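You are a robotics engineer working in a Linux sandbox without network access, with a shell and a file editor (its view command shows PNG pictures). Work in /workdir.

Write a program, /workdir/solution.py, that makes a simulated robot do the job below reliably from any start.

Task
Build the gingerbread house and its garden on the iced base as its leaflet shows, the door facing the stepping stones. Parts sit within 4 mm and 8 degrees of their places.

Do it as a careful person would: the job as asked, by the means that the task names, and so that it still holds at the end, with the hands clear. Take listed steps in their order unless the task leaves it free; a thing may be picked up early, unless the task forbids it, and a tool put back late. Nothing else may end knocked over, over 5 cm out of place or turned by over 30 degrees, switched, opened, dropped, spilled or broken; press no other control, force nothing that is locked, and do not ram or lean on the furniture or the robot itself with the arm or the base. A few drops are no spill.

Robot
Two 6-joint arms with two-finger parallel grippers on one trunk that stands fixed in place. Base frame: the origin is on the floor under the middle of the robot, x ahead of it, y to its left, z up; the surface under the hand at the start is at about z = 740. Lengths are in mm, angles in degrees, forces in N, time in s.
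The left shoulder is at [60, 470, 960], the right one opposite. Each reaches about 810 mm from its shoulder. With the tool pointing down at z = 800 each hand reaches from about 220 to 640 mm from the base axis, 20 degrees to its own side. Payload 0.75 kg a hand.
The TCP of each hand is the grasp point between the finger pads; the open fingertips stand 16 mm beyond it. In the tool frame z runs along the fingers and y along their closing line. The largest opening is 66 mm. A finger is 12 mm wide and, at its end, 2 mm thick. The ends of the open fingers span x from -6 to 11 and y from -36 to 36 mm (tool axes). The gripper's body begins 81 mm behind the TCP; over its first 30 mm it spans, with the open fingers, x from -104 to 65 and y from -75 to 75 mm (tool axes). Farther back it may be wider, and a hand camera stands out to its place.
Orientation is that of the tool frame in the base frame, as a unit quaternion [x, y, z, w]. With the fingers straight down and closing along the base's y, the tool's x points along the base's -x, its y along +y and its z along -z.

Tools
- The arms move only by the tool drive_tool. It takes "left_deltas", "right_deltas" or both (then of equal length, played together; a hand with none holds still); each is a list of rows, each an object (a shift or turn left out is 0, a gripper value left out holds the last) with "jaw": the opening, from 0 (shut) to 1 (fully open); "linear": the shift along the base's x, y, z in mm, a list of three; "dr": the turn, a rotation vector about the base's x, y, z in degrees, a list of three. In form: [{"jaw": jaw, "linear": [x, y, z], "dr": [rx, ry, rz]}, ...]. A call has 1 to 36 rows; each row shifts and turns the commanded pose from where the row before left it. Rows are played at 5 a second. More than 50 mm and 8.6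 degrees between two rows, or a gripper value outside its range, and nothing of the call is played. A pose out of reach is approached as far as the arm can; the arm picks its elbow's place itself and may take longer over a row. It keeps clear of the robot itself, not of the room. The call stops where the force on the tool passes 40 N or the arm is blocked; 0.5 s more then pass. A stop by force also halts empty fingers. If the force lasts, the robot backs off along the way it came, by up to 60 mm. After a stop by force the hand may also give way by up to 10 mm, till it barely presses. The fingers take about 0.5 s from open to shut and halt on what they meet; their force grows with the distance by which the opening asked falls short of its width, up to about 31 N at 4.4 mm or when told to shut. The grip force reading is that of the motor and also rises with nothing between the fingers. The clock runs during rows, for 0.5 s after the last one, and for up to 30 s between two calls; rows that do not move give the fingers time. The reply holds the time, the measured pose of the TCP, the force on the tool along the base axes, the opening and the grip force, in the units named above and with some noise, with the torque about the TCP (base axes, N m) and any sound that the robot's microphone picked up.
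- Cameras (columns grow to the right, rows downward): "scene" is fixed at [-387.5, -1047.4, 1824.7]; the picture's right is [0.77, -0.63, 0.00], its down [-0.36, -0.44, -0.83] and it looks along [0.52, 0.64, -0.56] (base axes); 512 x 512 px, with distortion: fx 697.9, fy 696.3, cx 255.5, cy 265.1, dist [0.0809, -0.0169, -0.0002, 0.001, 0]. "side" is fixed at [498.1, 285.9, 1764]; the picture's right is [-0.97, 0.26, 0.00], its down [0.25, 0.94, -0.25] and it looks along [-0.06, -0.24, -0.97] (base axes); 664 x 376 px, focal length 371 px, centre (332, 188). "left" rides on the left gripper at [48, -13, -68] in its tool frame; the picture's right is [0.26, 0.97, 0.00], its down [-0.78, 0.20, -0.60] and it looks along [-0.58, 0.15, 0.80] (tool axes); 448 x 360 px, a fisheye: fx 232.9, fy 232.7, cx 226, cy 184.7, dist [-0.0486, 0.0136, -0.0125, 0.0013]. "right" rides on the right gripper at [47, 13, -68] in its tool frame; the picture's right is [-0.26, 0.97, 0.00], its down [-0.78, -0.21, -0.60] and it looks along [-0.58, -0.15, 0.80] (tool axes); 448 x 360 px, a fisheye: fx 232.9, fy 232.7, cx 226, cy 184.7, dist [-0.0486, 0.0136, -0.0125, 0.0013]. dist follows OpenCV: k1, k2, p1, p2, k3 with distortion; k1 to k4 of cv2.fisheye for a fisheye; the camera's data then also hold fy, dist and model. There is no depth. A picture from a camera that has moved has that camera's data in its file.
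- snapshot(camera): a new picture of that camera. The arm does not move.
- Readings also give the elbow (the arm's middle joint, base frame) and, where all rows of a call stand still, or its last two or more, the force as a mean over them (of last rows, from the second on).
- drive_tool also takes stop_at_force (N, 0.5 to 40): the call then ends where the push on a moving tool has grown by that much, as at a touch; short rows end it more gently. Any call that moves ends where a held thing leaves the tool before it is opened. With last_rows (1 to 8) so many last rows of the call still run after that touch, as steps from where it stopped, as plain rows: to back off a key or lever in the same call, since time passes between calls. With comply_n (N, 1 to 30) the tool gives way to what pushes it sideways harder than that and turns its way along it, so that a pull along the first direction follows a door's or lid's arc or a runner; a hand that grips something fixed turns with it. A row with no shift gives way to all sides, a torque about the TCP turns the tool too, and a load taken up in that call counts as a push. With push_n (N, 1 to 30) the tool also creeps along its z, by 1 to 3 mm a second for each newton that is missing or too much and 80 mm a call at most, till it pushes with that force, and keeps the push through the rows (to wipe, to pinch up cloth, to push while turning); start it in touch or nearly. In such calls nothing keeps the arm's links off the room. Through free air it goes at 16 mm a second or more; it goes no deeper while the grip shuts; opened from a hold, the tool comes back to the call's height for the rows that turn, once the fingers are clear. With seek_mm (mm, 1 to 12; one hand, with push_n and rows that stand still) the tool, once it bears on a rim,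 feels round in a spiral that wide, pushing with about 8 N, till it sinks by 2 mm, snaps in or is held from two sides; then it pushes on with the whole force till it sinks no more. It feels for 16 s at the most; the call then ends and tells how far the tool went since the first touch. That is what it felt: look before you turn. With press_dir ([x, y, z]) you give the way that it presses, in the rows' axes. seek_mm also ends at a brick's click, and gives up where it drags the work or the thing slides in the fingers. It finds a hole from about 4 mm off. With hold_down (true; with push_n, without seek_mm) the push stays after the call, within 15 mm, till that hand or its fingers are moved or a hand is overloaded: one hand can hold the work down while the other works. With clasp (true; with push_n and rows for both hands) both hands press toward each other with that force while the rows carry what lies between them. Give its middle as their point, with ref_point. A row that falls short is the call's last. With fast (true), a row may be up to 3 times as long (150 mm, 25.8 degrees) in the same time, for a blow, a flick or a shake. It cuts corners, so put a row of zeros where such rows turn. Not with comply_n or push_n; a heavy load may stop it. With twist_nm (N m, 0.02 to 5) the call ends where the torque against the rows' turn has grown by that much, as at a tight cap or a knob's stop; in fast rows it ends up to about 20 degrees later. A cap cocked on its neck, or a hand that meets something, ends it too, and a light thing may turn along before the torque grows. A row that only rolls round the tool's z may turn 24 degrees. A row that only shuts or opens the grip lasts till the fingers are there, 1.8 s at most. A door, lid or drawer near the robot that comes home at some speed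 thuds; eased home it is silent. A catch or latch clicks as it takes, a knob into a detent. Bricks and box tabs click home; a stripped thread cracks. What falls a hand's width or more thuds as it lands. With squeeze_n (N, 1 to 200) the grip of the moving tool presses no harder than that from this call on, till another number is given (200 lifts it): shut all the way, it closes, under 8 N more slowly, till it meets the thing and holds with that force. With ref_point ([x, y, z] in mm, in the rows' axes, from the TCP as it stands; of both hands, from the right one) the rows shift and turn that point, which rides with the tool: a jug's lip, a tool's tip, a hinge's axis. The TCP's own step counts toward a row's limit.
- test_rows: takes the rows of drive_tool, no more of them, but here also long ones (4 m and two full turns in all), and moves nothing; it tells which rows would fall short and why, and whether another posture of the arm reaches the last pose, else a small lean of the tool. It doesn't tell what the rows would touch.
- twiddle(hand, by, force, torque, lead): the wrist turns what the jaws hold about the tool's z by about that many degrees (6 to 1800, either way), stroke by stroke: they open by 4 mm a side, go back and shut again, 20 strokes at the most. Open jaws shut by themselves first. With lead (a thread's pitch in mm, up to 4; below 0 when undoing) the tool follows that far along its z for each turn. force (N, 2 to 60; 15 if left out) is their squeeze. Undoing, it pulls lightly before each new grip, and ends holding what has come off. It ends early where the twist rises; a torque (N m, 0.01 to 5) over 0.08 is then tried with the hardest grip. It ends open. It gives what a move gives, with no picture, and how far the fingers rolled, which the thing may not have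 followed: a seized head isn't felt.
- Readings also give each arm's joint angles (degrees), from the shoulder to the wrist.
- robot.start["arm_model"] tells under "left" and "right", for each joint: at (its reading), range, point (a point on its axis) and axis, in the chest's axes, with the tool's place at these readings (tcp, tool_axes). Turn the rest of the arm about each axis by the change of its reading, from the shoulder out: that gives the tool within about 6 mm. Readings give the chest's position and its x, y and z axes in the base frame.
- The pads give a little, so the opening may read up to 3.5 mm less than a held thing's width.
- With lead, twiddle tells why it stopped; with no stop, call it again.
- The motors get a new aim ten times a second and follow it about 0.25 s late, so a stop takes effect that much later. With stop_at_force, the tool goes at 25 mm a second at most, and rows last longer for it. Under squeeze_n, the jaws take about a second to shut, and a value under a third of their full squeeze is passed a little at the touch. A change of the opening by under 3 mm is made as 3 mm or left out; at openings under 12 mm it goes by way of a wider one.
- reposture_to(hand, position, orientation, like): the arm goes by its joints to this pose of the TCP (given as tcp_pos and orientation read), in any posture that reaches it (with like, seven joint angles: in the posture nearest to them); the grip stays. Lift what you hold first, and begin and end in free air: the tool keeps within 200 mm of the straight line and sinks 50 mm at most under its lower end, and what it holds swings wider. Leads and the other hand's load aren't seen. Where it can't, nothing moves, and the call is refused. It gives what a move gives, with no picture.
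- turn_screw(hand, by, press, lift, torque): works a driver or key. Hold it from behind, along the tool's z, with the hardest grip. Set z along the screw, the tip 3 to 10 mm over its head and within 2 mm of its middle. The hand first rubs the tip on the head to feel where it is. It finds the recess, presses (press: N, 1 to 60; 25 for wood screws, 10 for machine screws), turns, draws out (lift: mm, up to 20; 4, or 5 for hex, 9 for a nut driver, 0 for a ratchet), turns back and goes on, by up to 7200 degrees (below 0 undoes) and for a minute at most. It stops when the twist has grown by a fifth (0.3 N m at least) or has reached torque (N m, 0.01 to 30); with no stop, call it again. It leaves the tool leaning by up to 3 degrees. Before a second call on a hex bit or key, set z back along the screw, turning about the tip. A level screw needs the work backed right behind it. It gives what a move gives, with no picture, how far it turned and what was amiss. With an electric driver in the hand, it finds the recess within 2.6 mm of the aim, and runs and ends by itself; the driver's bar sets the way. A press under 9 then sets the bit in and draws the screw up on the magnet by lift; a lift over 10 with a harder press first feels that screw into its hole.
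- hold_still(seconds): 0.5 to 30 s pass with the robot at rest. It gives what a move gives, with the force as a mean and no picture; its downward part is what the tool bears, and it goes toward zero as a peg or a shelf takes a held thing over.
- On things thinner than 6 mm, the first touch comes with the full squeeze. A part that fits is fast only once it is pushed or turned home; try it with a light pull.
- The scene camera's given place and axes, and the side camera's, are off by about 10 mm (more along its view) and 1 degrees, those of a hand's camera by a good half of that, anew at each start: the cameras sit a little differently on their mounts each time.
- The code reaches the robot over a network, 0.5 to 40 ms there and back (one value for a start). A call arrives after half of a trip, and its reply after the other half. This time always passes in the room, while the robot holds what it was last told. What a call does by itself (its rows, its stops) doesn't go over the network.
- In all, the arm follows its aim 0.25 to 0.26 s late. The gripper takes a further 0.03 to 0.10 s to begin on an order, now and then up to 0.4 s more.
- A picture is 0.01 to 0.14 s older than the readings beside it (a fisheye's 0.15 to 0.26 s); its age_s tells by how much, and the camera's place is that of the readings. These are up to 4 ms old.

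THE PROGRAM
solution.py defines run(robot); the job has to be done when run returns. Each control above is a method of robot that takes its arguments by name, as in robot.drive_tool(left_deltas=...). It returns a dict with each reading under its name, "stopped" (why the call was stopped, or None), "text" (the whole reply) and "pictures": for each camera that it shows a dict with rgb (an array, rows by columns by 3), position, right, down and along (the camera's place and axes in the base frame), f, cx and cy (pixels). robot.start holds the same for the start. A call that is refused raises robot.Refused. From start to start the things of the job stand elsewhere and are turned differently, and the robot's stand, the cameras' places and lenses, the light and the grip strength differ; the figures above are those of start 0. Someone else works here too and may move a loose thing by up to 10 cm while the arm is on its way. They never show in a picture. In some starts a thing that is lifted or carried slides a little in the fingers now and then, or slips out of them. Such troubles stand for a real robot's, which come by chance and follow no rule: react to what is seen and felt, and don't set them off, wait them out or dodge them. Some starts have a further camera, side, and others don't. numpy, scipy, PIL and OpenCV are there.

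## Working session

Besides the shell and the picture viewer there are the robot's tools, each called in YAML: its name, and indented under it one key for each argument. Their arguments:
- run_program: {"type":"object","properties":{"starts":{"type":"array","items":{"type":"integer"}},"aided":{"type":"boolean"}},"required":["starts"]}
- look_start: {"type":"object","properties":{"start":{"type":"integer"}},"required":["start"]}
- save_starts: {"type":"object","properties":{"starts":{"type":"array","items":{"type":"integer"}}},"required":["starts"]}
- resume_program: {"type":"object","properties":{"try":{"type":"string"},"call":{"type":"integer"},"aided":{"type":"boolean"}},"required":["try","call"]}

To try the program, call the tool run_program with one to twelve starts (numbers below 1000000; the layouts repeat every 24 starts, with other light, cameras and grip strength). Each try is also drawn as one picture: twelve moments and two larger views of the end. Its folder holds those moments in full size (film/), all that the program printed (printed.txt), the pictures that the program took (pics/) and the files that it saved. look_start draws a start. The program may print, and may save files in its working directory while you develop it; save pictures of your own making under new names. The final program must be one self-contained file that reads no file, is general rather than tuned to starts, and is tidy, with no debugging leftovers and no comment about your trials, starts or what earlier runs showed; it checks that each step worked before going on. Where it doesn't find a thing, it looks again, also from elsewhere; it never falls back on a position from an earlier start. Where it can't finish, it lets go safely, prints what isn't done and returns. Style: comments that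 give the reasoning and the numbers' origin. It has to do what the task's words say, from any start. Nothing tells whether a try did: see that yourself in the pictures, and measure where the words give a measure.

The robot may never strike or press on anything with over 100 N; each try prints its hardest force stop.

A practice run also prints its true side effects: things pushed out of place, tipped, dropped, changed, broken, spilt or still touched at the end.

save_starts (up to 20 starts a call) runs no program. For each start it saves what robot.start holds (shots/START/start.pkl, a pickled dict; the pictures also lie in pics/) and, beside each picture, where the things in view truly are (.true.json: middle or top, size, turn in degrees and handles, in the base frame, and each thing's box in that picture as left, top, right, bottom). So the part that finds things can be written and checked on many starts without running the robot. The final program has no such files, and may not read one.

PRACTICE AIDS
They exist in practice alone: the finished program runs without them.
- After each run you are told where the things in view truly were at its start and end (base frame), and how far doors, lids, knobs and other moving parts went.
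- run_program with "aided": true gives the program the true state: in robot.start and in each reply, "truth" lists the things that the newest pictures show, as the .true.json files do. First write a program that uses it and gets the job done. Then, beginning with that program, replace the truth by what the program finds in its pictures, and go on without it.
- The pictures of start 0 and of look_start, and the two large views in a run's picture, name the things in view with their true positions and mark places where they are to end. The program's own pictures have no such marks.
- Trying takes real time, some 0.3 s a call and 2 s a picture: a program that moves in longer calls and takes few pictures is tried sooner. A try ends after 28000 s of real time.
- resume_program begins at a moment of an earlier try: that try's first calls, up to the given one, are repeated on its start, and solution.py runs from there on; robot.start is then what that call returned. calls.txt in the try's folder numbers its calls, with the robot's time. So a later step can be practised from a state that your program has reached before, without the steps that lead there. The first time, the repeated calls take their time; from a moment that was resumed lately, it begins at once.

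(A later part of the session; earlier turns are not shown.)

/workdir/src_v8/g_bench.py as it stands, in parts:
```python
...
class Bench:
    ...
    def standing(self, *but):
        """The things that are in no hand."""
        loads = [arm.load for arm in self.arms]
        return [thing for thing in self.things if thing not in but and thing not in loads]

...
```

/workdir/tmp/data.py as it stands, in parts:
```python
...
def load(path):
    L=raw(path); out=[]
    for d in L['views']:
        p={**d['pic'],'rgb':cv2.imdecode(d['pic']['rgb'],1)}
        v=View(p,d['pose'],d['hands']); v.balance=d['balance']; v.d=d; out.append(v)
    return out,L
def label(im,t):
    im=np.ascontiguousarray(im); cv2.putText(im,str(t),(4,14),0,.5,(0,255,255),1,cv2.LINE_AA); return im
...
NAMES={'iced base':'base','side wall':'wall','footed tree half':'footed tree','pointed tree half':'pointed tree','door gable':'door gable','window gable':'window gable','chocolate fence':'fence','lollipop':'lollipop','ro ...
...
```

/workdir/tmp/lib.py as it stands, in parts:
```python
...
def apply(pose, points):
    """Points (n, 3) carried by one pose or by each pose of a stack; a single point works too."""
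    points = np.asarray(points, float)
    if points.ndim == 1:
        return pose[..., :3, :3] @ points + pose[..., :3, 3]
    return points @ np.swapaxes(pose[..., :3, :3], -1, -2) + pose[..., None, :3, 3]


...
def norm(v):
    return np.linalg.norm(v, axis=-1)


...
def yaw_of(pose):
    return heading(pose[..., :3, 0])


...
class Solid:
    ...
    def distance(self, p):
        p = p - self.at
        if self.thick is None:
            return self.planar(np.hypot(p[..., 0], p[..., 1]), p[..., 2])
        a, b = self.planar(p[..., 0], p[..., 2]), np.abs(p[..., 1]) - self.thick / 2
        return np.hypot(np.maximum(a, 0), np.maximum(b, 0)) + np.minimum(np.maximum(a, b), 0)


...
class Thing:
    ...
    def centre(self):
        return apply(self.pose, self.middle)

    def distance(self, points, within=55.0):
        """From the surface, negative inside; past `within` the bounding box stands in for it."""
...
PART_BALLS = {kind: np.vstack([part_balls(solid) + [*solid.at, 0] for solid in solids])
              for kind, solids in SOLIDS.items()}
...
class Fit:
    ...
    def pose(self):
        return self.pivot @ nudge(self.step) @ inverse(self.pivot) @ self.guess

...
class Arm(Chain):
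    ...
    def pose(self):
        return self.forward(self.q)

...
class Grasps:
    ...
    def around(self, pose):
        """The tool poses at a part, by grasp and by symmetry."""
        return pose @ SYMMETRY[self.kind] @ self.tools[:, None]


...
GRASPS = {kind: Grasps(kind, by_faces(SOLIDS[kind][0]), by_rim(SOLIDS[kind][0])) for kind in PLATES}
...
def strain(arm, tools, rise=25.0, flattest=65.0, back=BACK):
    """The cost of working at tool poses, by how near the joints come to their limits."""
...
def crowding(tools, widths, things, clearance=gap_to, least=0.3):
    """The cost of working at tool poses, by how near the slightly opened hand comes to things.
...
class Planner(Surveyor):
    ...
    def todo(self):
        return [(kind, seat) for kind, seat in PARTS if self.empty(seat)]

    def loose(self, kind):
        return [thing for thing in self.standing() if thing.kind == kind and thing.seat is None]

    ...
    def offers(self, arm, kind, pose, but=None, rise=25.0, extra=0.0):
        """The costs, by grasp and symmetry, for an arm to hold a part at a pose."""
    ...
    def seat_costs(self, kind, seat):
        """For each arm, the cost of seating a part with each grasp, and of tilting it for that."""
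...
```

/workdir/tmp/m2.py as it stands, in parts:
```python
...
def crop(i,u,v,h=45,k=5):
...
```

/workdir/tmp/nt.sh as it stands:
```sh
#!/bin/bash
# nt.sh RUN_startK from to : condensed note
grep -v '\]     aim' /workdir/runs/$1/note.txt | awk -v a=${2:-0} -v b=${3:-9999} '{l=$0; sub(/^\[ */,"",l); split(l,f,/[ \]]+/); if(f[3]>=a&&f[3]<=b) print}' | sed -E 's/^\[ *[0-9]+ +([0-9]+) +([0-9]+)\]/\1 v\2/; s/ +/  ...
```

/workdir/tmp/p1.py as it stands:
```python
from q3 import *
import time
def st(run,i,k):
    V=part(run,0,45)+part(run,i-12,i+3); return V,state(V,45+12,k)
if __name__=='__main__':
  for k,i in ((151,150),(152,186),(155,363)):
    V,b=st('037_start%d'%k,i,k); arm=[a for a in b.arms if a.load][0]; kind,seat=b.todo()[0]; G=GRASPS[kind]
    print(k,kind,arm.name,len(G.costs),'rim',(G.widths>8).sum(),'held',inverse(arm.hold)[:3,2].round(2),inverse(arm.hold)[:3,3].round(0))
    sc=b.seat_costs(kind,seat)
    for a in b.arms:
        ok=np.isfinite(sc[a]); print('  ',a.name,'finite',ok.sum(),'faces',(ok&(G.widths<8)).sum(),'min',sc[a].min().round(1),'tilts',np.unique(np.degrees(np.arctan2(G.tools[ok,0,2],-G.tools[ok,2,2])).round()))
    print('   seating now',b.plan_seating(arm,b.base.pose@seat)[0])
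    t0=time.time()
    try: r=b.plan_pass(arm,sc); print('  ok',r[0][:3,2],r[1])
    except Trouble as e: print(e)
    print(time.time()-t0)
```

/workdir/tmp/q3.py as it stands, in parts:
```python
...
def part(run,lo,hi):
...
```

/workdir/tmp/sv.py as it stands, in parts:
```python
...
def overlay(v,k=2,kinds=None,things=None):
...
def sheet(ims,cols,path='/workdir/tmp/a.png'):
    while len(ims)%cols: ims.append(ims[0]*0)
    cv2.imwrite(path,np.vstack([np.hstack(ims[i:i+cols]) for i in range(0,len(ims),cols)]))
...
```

```bash
cd /workdir/tmp; grep -n -E "TROUBLE|UNSEATED|STOP|take_stock|drag|put_down|confirm" ../runs/037_start145/note.txt | cut -c1-170 | sed -E 's/ +/ /g'; echo;  grep -n -E "TROUBLE|UNSEATED|STOP|take_stock|drag|put_down|confirm" ../runs/037_start153/note.txt | cut -c1-170| sed -E 's/ +/ /g'; echo; grep -n -E "TROUBLE|UNSEATED|STOP|take_stock|drag|put_down" ../runs/037_start155/note.txt | cut -c1-170| sed -E 's/ +/ /g'; cat ts.py tr.py
```

```text
1:[ 321 146 23] confirm roof [ 224. -212. 756.] 0.79 True m0.95 n238 [ 0.4 0.4 0.1 -0.1 0.6 -0.2] 1
2:[ 397 166 25] confirm roof [ 227. -217. 773.] 0.4 False m0.86 n475 [-0.4 -0.7 -3.7 5.5 -1.7 -0.2] 2
3:[ 537 172 26] confirm candy stick [ 520. -189. 762.] 0.76 True m0.81 n127 [-0. 0.2 -1.3 -0.4 0.2 0.1] 1
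4:[ 570 190 27] confirm lollipop [306. -13. 748.] 0.89 True m1.00 n84 [ 0.2 0.6 -0. 0.7 -1.7 -0.1] 1
5:[ 592 203 28] confirm lollipop [ 375. -118. 748.] 0.77 True m0.99 n84 [-0.2 0.1 -0. 1.3 -0. 0.8] 1
6:[ 612 217 30] confirm cap [ 452. -236. 766.] 0.8 True m0.72 n60 [ 0.6 -0.1 0.3 0.4 0.4 0.1] 2
7:[ 651 245 34] confirm stem [ 784. -299. 762.] 0.87 False m0.67 n144 [-0. 0. 0.3 0.5 0. 1.3] 2
8:[ 694 275 38] confirm stem [384. -43. 761.] 0.77 True m0.64 n146 [ 0. -0. 0.1 -0. -0.4 -0.7] 2
15:[ 792 347 49] confirm roof [ 769. -268. 757.] 0.56 True m0.89 n233 [ 0.8 -0.4 -0.8 -0.2 0.3 -0.1] 1
16:[ 792 347 49] take_stock missing []
23:[ 863 396 53] put_down [ 327. -124. 751.]
30:[ 943 445 57] put_down [310. -63. 740.]
31:[1006 479 58] drag base [345. 69. 748.] [-200. 0. -0.]
139:[1957 1031 146] put_down [ 285. -213. 740.]
223:[2802 1421 208] step TROUBLE the footed tree has been knocked [('step', 2801), ('build_in', 2766), ('seat', 2512), ('watch', 2432)]
228:[3023 1526 224] verify UNSEATED footed tree [271. 8. 782.]m0.21 n170 [-1. 0.6 0. 1.8 -0.2 -0.2]
237:[3049 1538 225] take_stock missing []
247:[3284 1654 230] put_down [490. 316. 744.]
333:[4207 2045 293] inspect TROUBLE the stem is no longer where it was [('inspect', 2662)]
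351:[4450 2199 314] confirm stem [ 187. -351. 762.] 0.5 False m0.29 n159 [-0.4 -5.3 -1.8 -0.2 -0.8 -0.5] 2
352:[4470 2211 316] confirm stem [225. -11. 761.] 0.43 False m0.48 n136 [-0.1 -0.2 -0.1 0.9 -0.8 -0.8] 2
353:[4492 2226 318] confirm stem [218. -10. 749.] 0.76 True m0.77 n199 [-0.8 0.2 0.3 0.3 -0.1 2.4] 2
354:[4492 2226 318] take_stock missing []
355:[4493 2226 318] step TROUBLE no stem can be reached [('step', 2801), ('build_in', 2777), ('take', 2679)]
371:[4677 2346 335] take_stock missing []
372:[4678 2346 335] step TROUBLE no stem can be reached [('step', 2801), ('build_in', 2777), ('take', 2679)]
388:[4881 2471 352] take_stock missing []
389:[4883 2471 352] step TROUBLE no stem can be reached [('step', 2801), ('build_in', 2777), ('take', 2679)]

1:[ 331 157 23] confirm roof [ 683. -326. 755.] 0.87 True m0.92 n238 [-0.1 -0.4 -0.2 0.1 -0.7 0.2] 1
2:[ 361 165 24] confirm roof [ 558. -238. 755.] 0.81 True m0.91 n238 [ 0.3 -0.7 0.1 -0.2 0.9 -0.1] 1
3:[ 393 177 26] confirm candy stick [ 482. -294. 760.] 0.68 True m0.77 n271 [ 0.4 0.2 1. 1. -0.2 0.1] 2
4:[ 528 182 27] confirm lollipop [ 306. -247. 749.] 0.86 True m0.94 n73 [ 0.2 0.9 -0. 0.8 -1.9 -0. ] 1
5:[ 558 197 28] confirm lollipop [ 380. -217. 749.] 0.72 True m1.00 n83 [-0.4 0.4 -0. -2.3 -2.8 -0.3] 1
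6:[ 581 210 30] confirm cap [ 433. -358. 767.] 0.7 True m0.87 n52 [ 0.1 -0.5 -2.5 0.5 -0.2 -0.2] 2
7:[ 603 225 32] confirm stem [ 334. -340. 762.] 0.58 True m0.71 n130 [-0.1 0.4 -0.1 1.7 -0.3 -0.5] 2
9:[ 657 253 33] drag rack [433. 215. 745.] [-100. 0. -0.]
11:[ 723 293 36] drag base [346. -6. 749.] [-100. 0. -0.]
92:[1479 735 104] STOP stopped in row 8 (right hand): the held thing left the tool; the commanded pose is now the measured one
93:[1480 736 104] pick TROUBLE the right hand has lost its load [('pick', 2293), ('lift', 2280), ('glide', 1102), ('follow', 1089), ('play', 1068), ('check_load', 1033)]
102:[1622 851 121] confirm roof [ 554. -240. 753.] 0.81 False m0.25 n437 [ 0. -0. -0. 0. -0. 0.] 2
103:[1636 862 123] confirm roof [ 555. -277. 754.] 0.45 False m0.21 n465 [ 0. 0. 0. -0. 0. 0.] 2
104:[1664 879 125] confirm roof [ 681. -328. 773.] 0.32 False m0.87 n392 [-0. -0. -0. -0.1 0. 0. ] 2
105:[1664 879 125] take_stock missing ['roof']
123:[1810 956 135] step TROUBLE no roof can be found [('step', 2801), ('build_in', 2779)]
134:[2018 1076 153] confirm roof [ 588. -187. 754.] 0.85 True m0.95 n237 [-0.3 -0.1 -0.2 -0.1 0.3 0.1] 1
135:[2018 1076 153] take_stock missing []
151:[2155 1146 164] step TROUBLE no candy stick can be reached [('step', 2801), ('build_in', 2777), ('take', 2679)]
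163:[2299 1249 180] take_stock missing []
164:[2301 1249 180] step TROUBLE no candy stick can be reached [('step', 2801), ('build_in', 2777), ('take', 2679)]
176:[2475 1354 196] take_stock missing []
177:[2476 1354 196] step TROUBLE no candy stick can be reached [('step', 2801), ('build_in', 2777), ('take', 2679)]
189:[2632 1452 211] take_stock missing []
190:[2633 1452 211] step TROUBLE no candy stick can be reached [('step', 2801), ('build_in', 2777), ('take', 2679)]

15:[ 667 265 34] put_down [ 285. -216. 740.]
22:[ 733 309 38] put_down [ 293. -131. 751.]
23:[ 760 328 39] drag base [559. -14. 748.] [-200. 40. -0.]
25:[ 854 405 46] drag base [560. -13. 748.] [-200. 40. -0.]
27:[ 951 480 53] drag base [561. -13. 748.] [-200. 40. -0.]
29:[1055 553 60] drag base [562. -14. 749.] [-220. 40. -0.]
31:[1183 646 67] drag base [371. 23. 748.] [-220. 40. -0.]
137:[1905 1114 152] STOP stopped in row 7 (right hand): the held thing left the tool; the commanded pose is now the measured one
138:[1906 1115 152] step TROUBLE the right hand has lost its load [('step', 2801), ('build_in', 2766), ('seat', 2494), ('travel', 1281), ('follow', 1089), ('play', 1068),
150:[2073 1223 170] take_stock missing []
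363:[3838 2036 320] put_down [ 348. -157. 751.]
432:[4347 2281 364] hand_over TROUBLE the fence cannot be passed on [('hand_over', 2350), ('plan_pass', 2047)]
446:[4574 2394 383] verify UNSEATED candy stick [338. 45. 850.]m0.81 n193 [ 0.5 -4.1 -3.1 0.5 -0.1 -0.5]
455:[4627 2417 386] take_stock missing []
457:[4655 2433 387] put_down [363. 276. 741.]
458:[4656 2433 387] step TROUBLE no candy stick can be reached [('step', 2801), ('build_in', 2777), ('take', 2679)]
485:[4853 2558 407] take_stock missing []
486:[4854 2558 407] step TROUBLE no candy stick can be reached [('step', 2801), ('build_in', 2777), ('take', 2679)]
507:[5013 2656 423] take_stock missing []
508:[5014 2656 423] step TROUBLE no candy stick can be reached [('step', 2801), ('build_in', 2777), ('take', 2679)]
"ts.py RUN [starts]: true places of the built parts against their seats, the first time each is believed seated and at the end"
from data import *
import sys,glob
def offsets(run,pick=-1):
    L=raw(run); last={}; out={}
    for v in L['views']:
        tr=v['truth'] or []; base=[t for t in tr if 'base' in t['name']]
        if not base: continue
        G=flat(*base[0]['centre'][:2],base[0]['yaw'],TABLE)
        for t in tr:
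            k=NAMES.get(t['name'])
            for n,(kind,seat) in enumerate(PARTS):
                if kind==k:
                    d=apply(inverse(G),t['centre'])-Thing(kind,seat).centre
                    if norm(d)<12 and not any(h and a==k for a,_,_,h in v['things']): out.setdefault(n,[]).append(d)
    return out
if __name__=='__main__':
  for run in sys.argv[1:]:
    o=offsets(run); print(run[-3:],' '.join('%s%s'%(PARTS[n][0][0],o[n][-1].round().astype(int)) for n in sorted(o)).replace('[ ','[').replace('  ',' '))
"tr.py RUN name-part... : the true path of things, in the base's frame, wherever it changes"
from data import *
import sys
L=raw(sys.argv[1]); seen={}; G=None
lo,hi=(int(x) for x in sys.argv[2].split(':'))
for i,v in enumerate(L['views']):
    tr=v['truth'] or []; base=[t for t in tr if 'base' in t['name']]
    if base:
        G=flat(*base[0]['centre'][:2],base[0]['yaw'],TABLE); c=np.r_[base[0]['centre'][:2],base[0]['yaw']]
        if norm(c-seen.get('B',0*c))>2.5 and lo<=i<=hi: print(i,int(v['t']),'BASE',c)
        if norm(c-seen.get('B',0*c))>2.5: seen['B']=c
    for t in tr:
        if G is not None and any(a in t['name'] for a in sys.argv[3:]):
            p=apply(inverse(G),t['centre']); old=seen.setdefault(t['name'],[])
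            if all(norm(p-o)>2.2 for o in old[-4:]):
                old.append(p)
                if lo<=i<=hi and norm(p[:2])<150: print(i,int(v['t']),v['arm'][0],t['name'],p.round().astype(int),'yaw',t['yaw'],'tilt',t.get('tilt'),'held',[a for a,_,_,h in v['things'] if h])
```

```bash
cd /workdir/tmp; cat > p2.py <<'E'
from p1 import *
for k,i in ((153,178),(155,405),(145,333)):
    V,b=st('037_start%d'%k,i,k); kind,seat=b.todo()[0]; G=GRASPS[kind]; t=b.loose(kind)[0]
    print(k,kind,t.centre.round(),t.pose[:3,2].round(2),'seat',(b.base.pose@seat)[:3,3].round(),'base',b.base.centre.round(),yaw_of(b.base.pose).round())
    print('   near',[(o.kind,o.centre.round(),round(float(o.distance(apply(t.pose,PART_BALLS[kind][:,:3])).min()))) for o in b.standing(t) if o.distance(apply(t.pose,PART_BALLS[kind][:,:3])).min()<30])
    sc=b.seat_costs(kind,seat)
    for a in b.arms:
        tools=G.around(t.pose); s=strain(a,tools); c=crowding(tools.reshape(-1,4,4),np.repeat(G.widths,tools.shape[1]),b.standing(t),b.clearance).reshape(s.shape)
        print('  ',a.name,'seat finite',np.isfinite(sc[a]).sum(),sc[a].min().round(1),'pick',b.offers(a,kind,t.pose,t).min().round(1),'strain ok',np.isfinite(s).sum(),'crowd ok',np.isfinite(c).sum(),'both',np.isfinite(s+c).sum())
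E
python3 p2.py; cat ../src/g_bench.py
```

```text
153 candy stick [ 482. -294.  760.] [-0.05 -1.   -0.01] seat [382. -34. 858.] base [350.  -4. 749.] 176.0
   near [('block', array([ 454., -291.,  749.]), 0)]
   left seat finite 132 2.2 pick inf strain ok 0 crowd ok 0 both 0
   right seat finite 132 1.6 pick inf strain ok 1438 crowd ok 0 both 0
155 candy stick [338.  45. 850.] [-0.01 -1.   -0.01] seat [338.  49. 857.] base [373.  21. 748.] -0.0
   near [('door gable', array([338.,   9., 802.]), 2), ('window gable', array([338.,  89., 802.]), 3), ('roof', array([375.,  49., 834.]), 2), ('roof', array([300.,  49., 834.]), 2)]
   left seat finite 132 1.3 pick inf strain ok 1242 crowd ok 0 both 0
   right seat finite 132 2.1 pick inf strain ok 867 crowd ok 0 both 0
145 stem [217. -10. 749.] [ 0.32  0.93 -0.16] seat [315. 125. 743.] base [359.  78. 748.] -179.0
   near [('base', array([359.,  78., 748.]), 6), ('footed tree', array([270.,  20., 782.]), 25)]
   left seat finite 53 2.0 pick inf strain ok 839 crowd ok 0 both 0
   right seat finite 1 8.5 pick inf strain ok 703 crowd ok 0 both 0


# ---------------------------------------------------------------------------------------------
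# The bench: what stands where, and how the arms get about without touching it
# ---------------------------------------------------------------------------------------------

def ball_gaps(a, b):
    """The least gap between each cloud of balls in a and the one cloud b."""
    squares = (a[..., None, :3] ** 2).sum(-1) + (b[:, :3] ** 2).sum(-1) - 2 * a[..., :3] @ b[:, :3].T
    return (np.sqrt(np.maximum(squares, 0)) - a[..., 3:] - b[:, 3]).min((-1, -2))


def gap_to(balls, things):
    """The least gap between each cloud of balls and these things, as far as it is under 30 mm."""
    points, gaps = balls[..., :3], np.full(balls.shape[:-2], 30.0)
    low, high = points.reshape(-1, 3).min(0) - 70, points.reshape(-1, 3).max(0) + 70
    for thing in things:
        if norm(thing.centre - np.clip(thing.centre, low, high)) < norm(thing.size):
            gaps = np.minimum(gaps, (thing.distance(points) - balls[..., 3]).min(-1))
    return gaps


def from_side(way, weight=0.06):
    """A wish for Bench.post: to be seen from that direction."""
    return lambda ways, _: weight * angle_between(ways, way)


def across(pose, rise=0.7, weight=0.12):
    """A wish for Bench.post: to see a plate, or what a hand holds, from either of its faces."""
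    sides = unit(np.outer([1, -1], pose[:3, 1]) + rise * Z)
    return lambda ways, _: weight * angle_between(ways[:, None], sides).min(1)


class Bench:
    ROOMY = 22.0   # the gap kept on free moves: the arm strays up to 10 mm from its path
    ALOOF = 34.0   # the gap kept from the other arm: nearer, the robot cuts moves short

    def __init__(self, robot):
        self.robot = robot
        self.arms = [Arm(robot, name) for name in ('left', 'right')]
        self.things = []
        self.base = self.rack = None
        # Till the table is surveyed: keep over the tallest part, and short of a leaning leaflet.
        self.floor, self.far_end = TABLE + 115, 650.0
        self.left_end, self.right_end = np.inf, -np.inf   # of the room for the kit
        self.idle = self.setbacks = 0   # the steps, and the mishaps, since a part last went in
        self.random = np.random.default_rng(0)
        self.balance = {arm: np.ones(3, np.float32) for arm in self.arms}

    def other(self, arm):
        return self.arms[arm is self.arms[0]]

    def whim(self, shape=None):
        """A chance cost that grows while nothing gets done, so that no plan fails over and over."""
        return (1.5 * self.setbacks + 0.5 * max(self.idle - 5, 0)) * self.random.random(shape)

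    def standing(self, *but):
        """The things that are in no hand."""
        loads = [arm.load for arm in self.arms]
        return [thing for thing in self.things if thing not in but and thing not in loads]

    def clearance(self, balls, things):
        """The least gap between each cloud of balls and the room with these things in it."""
        x, y, z = np.moveaxis(balls[..., :3], -1, 0)
        gaps = np.minimum(z - self.floor, np.maximum(x - 170, z - 835))   # the robot's platform
        gaps = np.minimum(gaps, np.hypot(x - 20, y) - 60)                 # its post
        shoulders = np.stack([x - 60, np.abs(y) - 470, np.maximum(z - 980, 0)], -1)
        gaps = np.minimum(gaps, norm(shoulders) - 100)                    # and its shoulders
        gaps = np.minimum(gaps, 0.9 * (self.far_end - x) + 0.42 * (z - TABLE))
        # To the left of the rack stands someone else's work, up to 80 mm high.
        beside = np.maximum(self.left_end - y, 310 - x)
        gaps = np.minimum(gaps, np.maximum(beside, z - TABLE - 80))
        return np.minimum((gaps - balls[..., 3]).min(-1), gap_to(balls, things))

    def room_for(self, arm, q, gap=None, mind_other=True):
        """The gap that an arm would have in each posture, from the room and the other arm."""
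        balls = arm.balls(q, gap)
        gaps = self.clearance(balls, self.standing())
        if not mind_other:
            return gaps
        return np.minimum(gaps, ball_gaps(balls, self.other(arm).reserved()) * self.ROOMY / self.ALOOF)

    def detours(self, arm, goal, tight):
        """Lists of postures through which a way may lead, the plainest first.

        A tight end is best left, or come to, from above or along the fingers.
        """
        def off(pose, up, back):
            return [arm.solve(arm.lifted(pose @ shift(z=-back), up))] if up or back else []

        def length(ends):
            return sum(sum(end) or 300 * (gap < self.ROOMY - 3) for end, gap in zip(ends, tight))

        ends = [(0, 0), (50, 0), (0, 50), (110, 0), (50, 70)]
        for first, last in sorted(itertools.product(ends, ends), key=length):
            yield off(arm.pose, *first) + off(goal, *last)
        random = np.random.default_rng(0)
        for spread in np.linspace(0, 1, 24):
            first, last = (off(pose, random.uniform(10, 90), random.uniform(0, 70))[0]
                           for pose in (arm.pose, goal))
            middle = (first + last) / 2 + random.normal(size=6) * 25 * spread
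            middle[:3] += (arm.solve(arm.home) - middle)[:3] * random.uniform(0.3, 1)
            yield [first, np.clip(middle, JOINT_LOW, JOINT_HIGH), last]

    def way(self, arm, goal, gap, roomy):
        """Joint postures, one a row, that lead to the goal pose clear of everything, or None.

        Near its ends, where it is slow, a way may be as tight as those ends are.
        """
        start, end = arm.q, arm.solve(goal)
        width = max(arm.gap, gap or 0)
        tight = self.room_for(arm, np.array([start, end]), width) - 2.5
        for corners in self.detours(arm, goal, tight) if self.room_for(arm, end, gap) > 0 else []:
            corners = np.array([start, *corners, end])
            fine = np.vstack([np.linspace(a, b, int(np.abs(b - a).max() / 2) + 2)[:-1]
                              for a, b in zip(corners[:-1], corners[1:])] + [end])
            poses = arm.forward(fine)
            shifts = norm(np.diff(poses[:, :3, 3], axis=0))
            turns = np.degrees(norm(np.diff(poses[:, :3, :3], axis=0).reshape(-1, 9)) / np.sqrt(2))
            gone = np.r_[0, np.cumsum(np.maximum(shifts, 2 * turns))]
            leeway = 0.25 * np.maximum(np.array([gone, gone[-1] - gone]) - 45, 0)
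            needed = np.minimum(roomy, (tight[:, None] + leeway).min(0))
            if all((self.room_for(arm, fine[k::5], width) >= needed[k::5]).all()
                   for k in (0, 2, 4) if k < len(fine)):
                pace = np.interp(needed[1:], (6, self.ROOMY), (0.3, 1))
                rows = np.max([shifts / 44, turns / 7.6, np.abs(np.diff(fine, axis=0)).max(1) / 10],
                              axis=0)
                rows = np.r_[0, np.cumsum(rows / pace + 1e-6)]
                at = eased(rows[-1]) * rows[-1]
                return np.transpose([np.interp(at, rows, joint) for joint in fine.T])
        return None

    def travel(self, arm, goal, gap=None, shoo=True, must=True):
        """A free move. The other arm goes home first if it is in the way and may be shooed."""
        other = self.other(arm)
        crowded = shoo and ball_gaps(arm.balls(arm.solve(goal), gap), other.balls()) < self.ALOOF
        path = None if crowded else self.way(arm, goal, gap, self.ROOMY)
        if path is None and shoo:
            with contextlib.suppress(Trouble):
                self.send_home(other)
            path = self.way(arm, goal, gap, self.ROOMY)
        if path is None and must:
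            path = self.way(arm, goal, gap, self.ROOMY / 2)
        if path is None and must and goal is not arm.home:
            self.send_home(arm)
            path = self.way(arm, goal, gap, self.ROOMY / 2)
        if path is not None:
            arm.trim *= 0.6   # what was learnt at one spot holds only in part at the next
            arm.anchor()
            arm.follow(path, gap)
        elif must:
            raise Trouble(f'no free way for the {arm.name} arm')
        return path is not None

    def send_home(self, arm):
        if norm(difference(arm.pose, arm.home)) > 25:
            self.travel(arm, arm.home, shoo=False)

    def snap(self, arm):
        """A picture from where the arm stands. The still row first brings fresh readings."""
        arm.play([arm.order])
        picture = self.robot.snapshot(camera=arm.name)['pictures'][arm.name]
        hands = np.vstack([arm.balls(loaded=False)[:2 * len(FINGER)],
                           self.other(arm).balls(loaded=False)])
        view = View(picture, arm.pose @ arm.mount, hands)
        view.balance = self.balance[arm]
        return view

    def look(self, *args, **options):
        return self.snap(self.post(*args, **options))

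    def post(self, spots, arms=None, distances=(170, 220, 280), wish=from_side(Z), but=(), shoo=True):
        """Send an empty hand to the best place from which its camera sees these points.

        `wish` adds a cost, in seconds of travel, for each way to the eye and its posture.
        """
        spots = np.reshape(spots, (-1, 3))
        distance, slope, bearing, roll = grid(distances, (5, 20, 35, 50, 65, 80), span(0, 330, 30),
                                              span(0, 330, 30))
        # The fingers fill the picture's lower half, so the middle goes 16 degrees above its axis.
        cameras = (shift(*spots.mean(0)) @ turn(2, bearing) @ turn(1, slope) @ shift(z=distance)
                   @ turn(0, 180) @ turn(2, roll) @ turn(0, -16))
        offers = []
        for arm in arms or [arm for arm in self.arms if not arm.load]:
            poses = cameras @ inverse(arm.mount)
            index = np.flatnonzero(arm.slack(poses) > 5)
            q = arm.solve(poses[index])
            costs = np.abs(q - arm.q).max(1) / 45 + (distance[index] - distances[0]) / 25
            costs += wish(unit(cameras[index, :3, 3] - spots.mean(0)), q) + self.whim(len(q))
            offers += [(cost, i, self.arms.index(arm), poses[i], False)
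                       for cost, i in zip(costs, index)]
        # Each offer is weighed roughly, then with what hides the points, then tried.
        heapq.heapify(offers)
        things, sight, tries = [t for t in self.things if t not in but], {}, 0
        while offers and tries < 10:
            cost, i, side, pose, weighed = heapq.heappop(offers)
            arm = self.arms[side]
            q, blockers = arm.solve(pose), self.other(arm).balls(loaded=False)
            if not weighed:
                if (side, i // 12) not in sight:
                    sight[side, i // 12] = in_sight(cameras[i, :3, 3], spots, blockers, things).mean()
                if sight[side, i // 12] > 0.15 and self.room_for(arm, q, OPEN, not shoo) > self.ROOMY:
                    crowded = ball_gaps(arm.balls(q, OPEN), blockers) < self.ALOOF
                    cost += 8 * (1 - sight[side, i // 12]) + 3 * crowded
                    heapq.heappush(offers, (cost, i, side, pose, True))
                continue
            with contextlib.suppress(Trouble):
                if self.travel(arm, pose, OPEN, shoo, must=tries > 3):
                    return arm
            tries += 1
        raise Trouble('no place to look from')
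```

```bash
cd /workdir/tmp; cat > wh.py <<'E'
"wh.py RUN name lo hi: true centre of things of that name wherever it changes (room frame)"
from data import *
import sys,glob
run,name=sys.argv[1:3]; seen=[]
for f in sorted(glob.glob(f'/workdir/runs/{run}/log*.pkl')):
    for j,v in enumerate(pickle.load(open(f,'rb'))['views']):
        for t in v['truth'] or []:
            if name in t['name'] and all(norm(np.array(t['centre'])-o)>2.5 for o in seen[-3:]):
                seen.append(np.array(t['centre'])); print(int(f[-8:-4])+j,int(v['t']),v['arm'][0],t['name'],t['centre'],t['yaw'],t.get('tilt'),[a for a,_,_,h in v['things'] if h])
E
python3 - <<'E'
from data import *
print(NAMES)
E
python3 wh.py 037_start145 stem; python3 wh.py 037_start155 candy; python3 wh.py 037_start153 candy;  W=150 bash nt.sh 037_start155 364 386
```

```text
{'iced base': 'base', 'side wall': 'wall', 'footed tree half': 'footed tree', 'pointed tree half': 'pointed tree', 'door gable': 'door gable', 'window gable': 'window gable', 'chocolate fence': 'fence', 'lollipop': 'lollipop', 'roof panel': 'roof', 'meringue stalk': 'stem'}
2281 v364 gauge v1 try0 m0.65 n51 [-1 0.8 -2.9 0.1 -2.6 0.4] 
2281 v364 pick True fence [338 350 789] left tilt 15 gap 5.0 slack 34
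2281 v364 hand_over TROUBLE the fence cannot be passed on [('hand_over', 2350), ('plan_pass', 2047)]
2339 v374 follow base [372 19 748]m0.83 n448 [-0.1 2.4 0.4 -0 -0 -0.4]
2339 v374 follow rack [444 260 744]m0.89 n1133 [1.2 1 -0.4 -0 -0 -0.1]
2339 v374 follow block [463 -231 751]m0.04 n1458 [-1.8 0.4 0.2 -0 0 0.9]
2366 v378 sight_base m0.84 n418 [0.2 2.3 -1.2] | m0.86 n104 [-0.2 -0.1 -0.2] | m0.92 n128 [0.1 -0.6 -1.5] | m0.89 n114 [0.3 0 -0.5] | m0.90 n143 [0.1 
2366 v378 verify SEATED fence [277 -59 767]m0.38 n191 [-2.6 -0.5 -1.5 -0.9 -0.1 -0.5]
2366 v378 verify SEATED cap [415 -26 787]m0.88 n119 [0.2 0.3 0.4 0.8 -0.2 0.1]
2379 v380 verify SEATED lollipop [286 -29 775]m0.67 n118 [2.8 -4.2 -1.5 5.2 1.5 0.5]
2379 v380 verify SEATED lollipop [373 -30 775]m0.84 n211 [-1.8 -2.8 0.4 1.9 -3.3 0.4]
2379 v380 verify SEATED stem [414 -25 765]m0.68 n66 [1.4 0 0.3 0.3 0.1 -0.2]
2379 v380 verify SEATED pointed tree [461 78 794]m0.58 n220 [-0.3 -1.2 -0 -0.1 -0.3 0.5]
2379 v380 verify SEATED pointed tree [461 3 794]m0.59 n227 [-0.6 1.2 0.3 -0.7 -0.5 0.8]
2379 v380 verify SEATED footed tree [461 3 782]m0.16 n224 [-0 -0.3 -0.2 -1.8 -0 -0.4]
2379 v380 verify SEATED footed tree [461 78 782]m0.26 n264 [-6 -0 -0.4 -2.2 -0.7 -1.1]
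2394 v383 verify UNSEATED candy stick [338 45 850]m0.81 n193 [0.5 -4.1 -3.1 0.5 -0.1 -0.5]
2394 v383 verify SEATED roof [300 50 834]m0.67 n336 [-0.2 -0.1 -0.5 -0 0.7 0.2]
2394 v383 verify SEATED roof [375 49 834]m0.84 n704 [0.9 0.8 -0.6 -0.1 0.1 -0.1]
2394 v383 verify SEATED door gable [337 9 802]m0.69 n283 [0.7 -0.6 -0.2 -0.4 -0.3 0]
2394 v383 verify SEATED window gable [338 89 802]m0.46 n62 [-0.3 0.5 -0 -0.9 0.1 -0.4]
2394 v383 verify SEATED wall [296 50 778]m0.49 n84 [1.9 1.7 -2.6 -11.9 2.2 2.6]
2412 v385 sight_base m0.91 n125 [-2.1 0.3 -0.2] | m0.95 n125 [0.3 0.2 -1.2]
2417 v386 verify SEATED wall [378 49 778]m0.37 n40 [6 -1.5 0.3 4.6 0.5 -0.4]
2417 v386 review done
2417 v386 take_stock missing []
```

```bash
cd /workdir; cat src/c_shapes.py
```

```text
# ---------------------------------------------------------------------------------------------
# The kit's shapes, measured on close-up pictures of its parts
# ---------------------------------------------------------------------------------------------

class Solid:
    """An outline in x and z, either `thick` along y or else spun about z; its origin is `at`."""
    CELL, RIM = 0.5, 60.0   # the distance map's cell size and how far it extends past the outline

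    def __init__(self, half, thick=None, at=(0, 0, 0)):
        half = np.array(half, float)
        self.half, self.thick, self.at = half, thick, np.array(at, float)
        self.outline = np.vstack([half, [p * [-1, 1] for p in half[::-1] if p[0] > 0]])
        self.low, high = self.outline.min(0) - self.RIM, self.outline.max(0) + self.RIM
        inside = np.zeros(np.ceil((high - self.low) / self.CELL).astype(int)[::-1], np.uint8)
        corners = np.round((self.outline - self.low) / self.CELL * 16).astype(np.int32)
        cv2.fillPoly(inside, [corners], 1, shift=4)
        outward, inward = (cv2.distanceTransform(m, cv2.DIST_L2, 5) for m in (1 - inside, inside))
        self.map = (outward - np.maximum(inward - 1, 0)) * self.CELL
        width, bottom, top = half[:, 0].max(), half[:, 1].min(), half[:, 1].max()
        self.centre = self.at + (bottom + top) / 2 * Z
        self.size = np.array([width, thick / 2 if thick else width, (top - bottom) / 2])

    def planar(self, x, z):
        """Distance from the outline, negative inside; never more than about RIM."""
        rows, columns = self.map.shape
        i = np.clip((z - self.low[1]) / self.CELL + 0.5, 0, rows - 1).astype(np.intp)
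        j = np.clip((x - self.low[0]) / self.CELL + 0.5, 0, columns - 1).astype(np.intp)
        return self.map[i, j]

    def distance(self, p):
        p = p - self.at
        if self.thick is None:
            return self.planar(np.hypot(p[..., 0], p[..., 1]), p[..., 2])
        a, b = self.planar(p[..., 0], p[..., 2]), np.abs(p[..., 1]) - self.thick / 2
        return np.hypot(np.maximum(a, 0), np.maximum(b, 0)) + np.minimum(np.maximum(a, b), 0)


def box(x, y, z, at=(0, 0, 0)):
    return Solid([(x / 2, 0), (x / 2, z)], y, at)


# Each kind is a list of solids in one frame: z up, the origin in the middle of its underside
# (a lollipop's in its ball, the candy stick's halfway along).
BALL = 52.0   # from the middle of a lollipop's ball to the end of its stick
BALL_RADIUS, STICK_RADIUS = 11.25, 2.3
KNOB = -6 * X
SOLIDS = {
    'wall': [Solid([(54, 0), (54, 60), (45.6, 60), (44.1, 57), (44.1, 32), (35.9, 32), (35.9, 57),
                    (34.4, 60)], 7)],
    'window gable': [Solid([(36.4, 0), (37.9, 3), (37.9, 23.3), (46.1, 23.3), (46.1, 3), (47.6, 0),
                            (55.5, 0), (55.5, 20), (59.5, 34), (66.7, 42), (62.8, 45.8),
                            (56, 42.6), (0, 90)], 7)],
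    'footed tree': [Solid([(15, 0), (15, 9), (26, 9), (15.5, 31), (20.3, 31), (11, 49.5),
                           (15, 49.5), (7.2, 67), (5.1, 67), (3.6, 64), (3.6, 38)], 6)],
    'pointed tree': [Solid([(3.6, 29.5), (3.6, 3), (5.1, 0), (26, 0), (15.5, 22), (20.3, 22),
                            (11, 40.5), (15, 40.5), (0, 74)], 6)],
    'fence': [Solid([(25, 0), (25, 32), (19.35, 38), (13.7, 32), (13.7, 21), (5.65, 21),
                     (5.65, 32), (0, 38)], 6)],
    # A roof's plate, the pad under it that fits between the gables, and the meringue on top.
    'roof': [box(73, 120, 6.7, 1.8 * Z), box(50, 69, 1.8),
             Solid([(9.4, 8), (9.6, 20), (6.6, 25.3), (0, 31)], at=KNOB)],
    'candy stick': [Solid([(4.5, -55), (4.5, 55)])],
    'lollipop': [Solid([(1.2, -BALL), (STICK_RADIUS, 1.5 - BALL)] + [
        (BALL_RADIUS * np.sin(a), -BALL_RADIUS * np.cos(a)) for a in np.linspace(0.2, np.pi, 16)])],
    'stem': [Solid([(2.6, 0), (4, 2), (4, 14), (9, 14), (9.3, 19), (6.5, 36), (4, 36), (4, 42),
                    (2.4, 44)])],
    'cap': [Solid([(13.4, 0), (14.8, 2.8), (13.9, 8), (9.3, 15.3)])],
    'base': [box(268, 200, 2), box(256, 188, 18)],
    'rack': [box(277, 198, 16)],
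    'block': [box(80, 190, 20)],
    'leaflet': [Solid([(125, 0), (0, 270)], 420)],   # an A3 card that leans back on its stand
}
SOLIDS['door gable'] = [Solid([(0, 39), (6.3, 37.3), (10.8, 32.8), (12.5, 26.5), (12.5, 0)]
                              + [tuple(p) for p in SOLIDS['window gable'][0].half], 7)]
PLATES = ('wall', 'window gable', 'door gable', 'footed tree', 'pointed tree', 'fence')
HOLDERS = ('base', 'rack', 'block')

# The base: x toward the trees, -y toward the fences. Its slots (x, y, size in x and y) and holes
# (x, y, radius) leave a part some 0.6 mm of play to each side.
BASE_TOP, SLOT_DEPTH, HOLE_DEPTH = 18.0, 9.0, 14.0
SLOTS = [(-77, 28, 8.2, 109.3), (7, 28, 8.2, 109.3), (90, 57, 31.3, 7.2), (90, -18, 31.3, 7.2),
         (-95, -81, 51.3, 7.2), (30, -81, 51.3, 7.2), (92, -81, 51.3, 7.2)]
HOLES = [(-85, -52, 2.8), (2, -52, 2.8), (43, -47, 4.4)]
STONES = [(-35, -30, 6.1), (-39, -46, 6.1), (-32, -62, 6.1), (-35, -80, 6.1)]
SUNK, PLANTED = BASE_TOP - SLOT_DEPTH, BASE_TOP - HOLE_DEPTH
PITCH = 40.2   # of the gables' slopes
# A roof lies on the slopes with its eave in the gables' hooks, scallops hanging down.
ROOF_SEAT = shift(56, 0, BASE_TOP + 42.6) @ turn(1, PITCH) @ shift(-35.7, 0, -1.8)

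# The leaflet, picture by picture: what goes where on the base. The order within a picture is free.
LEAFLET = [
    [('wall', flat(x, 28, 90, SUNK)) for x in (-77, 7)],
    [('window gable', flat(-35, 68, 0, BASE_TOP)), ('door gable', flat(-35, -12, 0, BASE_TOP))],
    [('roof', flat(-35, 28, yaw, 0) @ ROOF_SEAT) for yaw in (0, 180)],
    [('candy stick', shift(-35, 28, BASE_TOP + 100) @ turn(0, 90))],
    [('footed tree', flat(90, y, 0, SUNK)) for y in (57, -18)],
    [('pointed tree', flat(90, y, 90, BASE_TOP)) for y in (57, -18)],
    [('stem', shift(43, -47, PLANTED))]
    + [('lollipop', shift(x, -52, PLANTED + BALL)) for x in (-85, 2)],
    [('cap', shift(43, -47, PLANTED + 36))],
    [('fence', flat(x, -81, 0, SUNK)) for x in (-95, 30, 92)],
]
PARTS = sum(LEAFLET, [])
# No finger fits into the groove between the roofs, so the candy stick's seat is where it is let go.
FALL = {'candy stick': 4.8}   # from there to where it comes to rest

# The ways in which a loose part lies on a level top, as its pose over that top; steadiest first.
RESTS = {kind: [shift(z=SOLIDS[kind][0].thick / 2) @ turn(0, 90)] for kind in PLATES}
RESTS.update({'roof': [shift()], 'candy stick': [shift(z=4.5) @ turn(0, 90)],
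              'lollipop': [shift(z=BALL_RADIUS) @ turn(0, 79.8)],
              'stem': [shift(z=9.2) @ turn(0, 99.4) @ shift(z=-19), shift()],
              'cap': [shift(), shift(z=15.3) @ turn(0, 180)]})


class Thing:
    """Something on the table or in a hand."""

    def __init__(self, kind, pose):
        self.kind, self.pose = kind, pose
        self.seat = None   # once built in: its pose on the base
        self.lost = False   # it is not at its pose any more
        solids = SOLIDS[kind]
        low = np.min([solid.centre - solid.size for solid in solids], axis=0)
        high = np.max([solid.centre + solid.size for solid in solids], axis=0)
        self.middle, self.size = (low + high) / 2, (high - low) / 2

    @property
    def centre(self):
        return apply(self.pose, self.middle)

    def distance(self, points, within=55.0):
        """From the surface, negative inside; past `within` the bounding box stands in for it."""
        local = (points - self.pose[:3, 3]) @ self.pose[:3, :3]
        out = norm(np.maximum(np.abs(local - self.middle) - self.size, 0))
        near = out < within
        out[near] = np.min([solid.distance(local[near]) for solid in SOLIDS[self.kind]], axis=0)
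        return out


# ---------------------------------------------------------------------------------------------
# The hand as a cloud of balls (x, y, z, radius in the tool frame)
# ---------------------------------------------------------------------------------------------

TIP_X, TIP_Z, TIP_HALF = 3.3, 15.5, 5.4   # middle and half width of a fingertip's edge


def finger_balls():
    """A finger is a wedge that widens by 0.3 and thickens by 0.36 mm for each mm from its tip."""
    balls = []
    for depth in (1, 3, 6, 10, 14, 19, 25, 32, 40, 50, 60, 72, 85):
        grown = min(depth, 68)
        radius, half = 1 + 0.14 * grown, TIP_HALF + 0.3 * grown
        for x in np.linspace(radius - half, half - radius, 4):
            balls.append((TIP_X - 0.03 * grown + x, 0.08 * grown + radius, TIP_Z - depth, radius))
    return np.array(balls)


FINGER = finger_balls()
BODY = np.array([(0, y, -97, 21) for y in span(-57, 57, 19)]                     # rail
                + [(0, 0, z, 34) for z in (-125, -160, -195)]                    # motor, wrist
                + [(-45, 0, -122, 20), (-80, -6, -116, 26), (-80, 6, -116, 26)]  # housing
                + [(50, y, -73, 14) for y in (-13, 13)] + [(35, 0, -95, 16)])    # camera


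HAND_BALLS = np.vstack([FINGER, FINGER * [1, -1, 1, 1], BODY])
OPEN = 66.0   # the largest opening


def hand_balls(gap):
    """The balls at one opening, or at each of many."""
    sides = np.repeat([0.5, -0.5, 0], [len(FINGER), len(FINGER), len(BODY)])
    return HAND_BALLS + np.multiply.outer(gap, np.outer(sides, [0, 1, 0, 0]))


def carried(pose, balls):
    points = apply(pose, balls[..., :3])
    return np.concatenate([points, np.broadcast_to(balls[..., 3:], points.shape[:-1] + (1,))], -1)


def part_balls(solid):
    """Balls along a solid's rim, or along its axis if it is round."""
    if solid.thick is None:
        heights = np.linspace(solid.half[0, 1], solid.half[-1, 1], 14)[1:-1]
        return np.c_[0 * heights, 0 * heights, heights, np.interp(heights, *solid.half.T[::-1])]
    points, normals = along(np.vstack([solid.outline, solid.outline[:1]]), 14)
    radius = min(solid.size)
    if solid.size[2] == radius:   # a slab that lies flat
        x, y = grid(*(np.linspace(radius - s, s - radius, 6) for s in solid.size[:2]))
        return np.c_[x, y, 0 * x + radius, 0 * x + radius]
    return np.insert(points - radius * normals, [1, 2], [0, radius], axis=1)


def along(corners, step):
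    """Points along an open, anticlockwise 2D polyline, each with its outward normal."""
    points, normals = [], []
    for a, b in zip(corners[:-1], corners[1:]):
        count = max(1, round(norm(b - a) / step))
        points += [a + (b - a) * (k + 0.5) / count for k in range(count)]
        normals += [unit(b - a)[::-1] * [1, -1]] * count
    return np.array(points), np.array(normals)


FOREARM_BALLS = np.array([(0, 0, z, 38.0) for z in span(0, 300, 37.5)])
PART_BALLS = {kind: np.vstack([part_balls(solid) + [*solid.at, 0] for solid in solids])
              for kind, solids in SOLIDS.items()}
```

```bash
cd /workdir/tmp; cat > sp.py <<'E'
"sp.py RUN x,y,z zoom i j k...: crops about a point, with the believed things drawn in (zoom<0: bare)"
from q3 import *
import sys
run=sys.argv[1]; P=np.array(eval(sys.argv[2]),float); z=float(sys.argv[3]); ims=[]
for i in map(int,sys.argv[4:]):
    v=part(run,i,i+1)[0]; im=overlay(v,abs(z),kinds=['x'] if z<0 else None)
    ims.append(label(crop(v,im,P,abs(z),200),'%d %s'%(i,v.d['arm'])))
sheet(ims,min(len(ims),4 if len(ims)>6 or len(ims)==4 else 3))
E
python3 sp.py 037_start155 338,47,852 2.5 375 377 380 381 382 383; W=150 bash nt.sh 037_start155 100 175 | grep -v -E "sight_base|SEATED (wall|wind|door)" | head -60
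```

```text
852 v101 gauge v2 try0 m0.63 n150 [0.2 0.6 -0.1 -0.6 -0.2 0.4] AT [-0.1 -1.1 3.7 -2 0.3 -0]
856 v103 gauge v2 try0 m0.66 n143 [0 0.5 0 0.5 -0.2 0.6] AT [-0 0.9 -0.3 1.3 0.2 0.1]
874 v107 inspect window gable [524 246 789]m0.66 n152 [0.2 0.1 0.1 0.1 -0 0]
879 v108 pregrasp m0.84 n64 [-1.3 1.9 1.2 1.3 0.2 0.1]
888 v108 closed 4.7/7 force 27.2 [0.4 -1 -0.3 0.1 0.1 -0.1]
891 v109 gauge v1 try1 m0.69 n51 [0.2 -0.2 -1.2 -0.6 0.8 0.3] 
891 v109 pick True window gable [525 246 813] left tilt 1 gap 4.3 slack 30
900 v110 gauge v1 try0 m0.63 n56 [-1.8 -0.4 2.2 -1.6 0.1 -0] 
912 v112 gauge v2 try0 m0.66 n221 [1.1 -0.9 0.8 -1.3 -0.7 0.2] 
912 v112 lower window gable left tilt 2 slack 43
920 v114 gauge v2 try0 m0.63 n219 [-0.3 -0.5 -0.1 -1.2 0.2 -0.2] AT [-0.6 -0.3 46.6 0.1 -0.4 0.5]
924 v116 gauge v2 try0 m0.70 n196 [-0.4 -0.3 0.4 -1 0.4 -0.2] AT [-0.1 -1 22.1 -0 -0.5 -0.2]
927 v118 gauge v2 try0 m0.71 n192 [-0.1 -0.5 -0.2 -0.9 0.2 -0.2] AT [-0.2 0.7 18.3 0.1 -0.1 -0.1]
932 v120 gauge v2 try0 m0.64 n184 [0.7 -0.2 0.6 -1.2 -0.6 0] AT [-0.8 0.9 -0.9 -0.1 0.6 -0.1]
949 v124 inspect door gable [565 241 786]m0.68 n152 [0 0.1 0 0.1 0 0]
954 v125 pregrasp m0.72 n65 [0.5 -0.3 0.4 0.6 -1.5 0.4]
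963 v125 closed 5.4/7 force 29.3 [-0.4 1.1 0 -0.2 -0.1 0]
966 v126 gauge v1 try0 m0.89 n56 [1 0.8 -1.9 0.1 2.1 0.3] 
966 v126 pick True door gable [563 241 812] left tilt 9 gap 5.4 slack 24
983 v127 gauge v1 try0 m0.78 n57 [-0.4 0.9 0.8 -0.3 -1.1 0.3] 
993 v129 gauge v2 try0 m0.78 n198 [0.9 0.5 -0.5 -0.5 0.5 0.4] 
993 v129 lower door gable left tilt 9 slack 32
1002 v131 gauge v2 try0 m0.74 n201 [-0.2 0.5 -0.1 -0.5 0.3 0.4] AT [-0.4 -1.4 47.4 -0.1 -0 0]
1006 v133 gauge v2 try0 m0.73 n178 [0.2 0.6 0.1 -0.5 -0.3 0.3] AT [-0.9 1.1 22.2 0.3 0.4 0.2]
1010 v135 gauge v2 try0 m0.67 n182 [-0.2 0.4 -0.2 -0.5 0.3 0.5] AT [0.3 -0.4 17.5 0.1 -0.2 -0.1]
1014 v137 gauge v2 try0 m0.64 n170 [-0.1 0.5 -0.3 -0.3 0.5 0.6] AT [1 -1.6 0.7 0.1 -0.5 -0]
1026 v140 inspect roof [285 -215 757]m0.97 n238 [-0.1 0.8 2 -0.6 -0.2 -0.4]
1040 v141 pregrasp m0.93 n213 [-0.8 -0.5 -0.3 0.1 -0.1 -0]
1050 v141 closed 17.6/19 force 7.0 [-0.3 -0.1 0.2 -0 -0 0]
1053 v142 gauge v1 try0 m0.77 n175 [-1.7 -0.3 2.9 -1.4 2.2 -0.5] 
1053 v142 pick True roof [284 -217 777] right tilt 35 gap 17.6 slack 32
1060 v143 gauge v1 try0 m0.76 n176 [-0.3 0.2 -0.7 0.7 -0.1 0.4] 
1071 v145 gauge v2 try0 m0.64 n359 [1 1.6 -3.2 2.9 -1.9 1.9] 
1071 v145 lower roof right tilt 20 slack 14
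1080 v147 gauge v2 try0 m0.64 n357 [0 0.3 -0.2 2.2 -0.4 0.7] AT [-1.2 0.7 0.7 1.8 1.4 0.6]
1087 v149 verify SEATED roof [375 49 834]m0.93 n456 [1.1 1.3 -0.4 -0.1 -0.2 0.1]
1093 v150 inspect roof [745 -273 759]m0.92 n234 [0 0.6 -0.5 0.1 -0.3 0]
1097 v151 pregrasp m0.86 n219 [-0 -0.4 -0 0 -0.2 0]
1107 v151 closed 17.6/19 force 6.7 [3 -0.3 -2.5 0 0.1 0.2]
1110 v152 gauge v1 try0 m0.70 n170 [-3.6 0.2 5 -0.3 3 -0.5] 
1110 v152 pick True roof [744 -274 775] right tilt 46 gap 17.6 slack 4
1114 v152 STOP stopped in row 7 (right hand): the held thing left the tool; the commanded pose is now the measured one
1115 v152 step TROUBLE the right hand has lost its load [('step', 2801), ('build_in', 2766), ('seat', 2494), ('travel', 1281), ('follow', 1089), ('pla
1169 v162 follow base [372 21 748]m0.94 n1000 [-0.1 1 0.6 -0 -0 -0]
1169 v162 follow rack [444 260 744]m0.77 n1124 [-0.2 3.1 -0.3 -0 0.1 -0]
1169 v162 follow block [463 -231 751]m0.61 n1214 [-0.5 0.5 -0.2 -0 0 0.2]
1190 v166 verify SEATED roof [374 48 834]m0.79 n697 [1.5 1.6 0.1 -0.2 -0 -0]
1211 v169 review done
1223 v170 confirm roof [700 -253 759] 0.74 True m0.94 n237 [0.1 0.1 -0.2 -0 0.2 -0.1] 1
1223 v170 take_stock missing []
1226 v171 inspect roof [700 -253 759]m0.95 n237 [0.2 -0 -0.1 -0.1 0.2 0]
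1232 v172 pregrasp m0.77 n221 [-0.9 0.3 -0.2 -0 -0.3 -0.1]
1244 v172 closed 17.6/19 force 6.1 [0.5 -0.1 -0.5 0.1 -0.1 0.3]
1247 v173 gauge v1 try0 m0.54 n132 [-1.8 -0.4 2.5 -0.3 -0.7 -0.2] 
1247 v173 pick True roof [699 -254 775] right tilt 42 gap 17.6 slack 11
1256 v174 gauge v1 try0 m0.63 n136 [-0.3 1 0.4 1.6 -0.4 0.8] 
```

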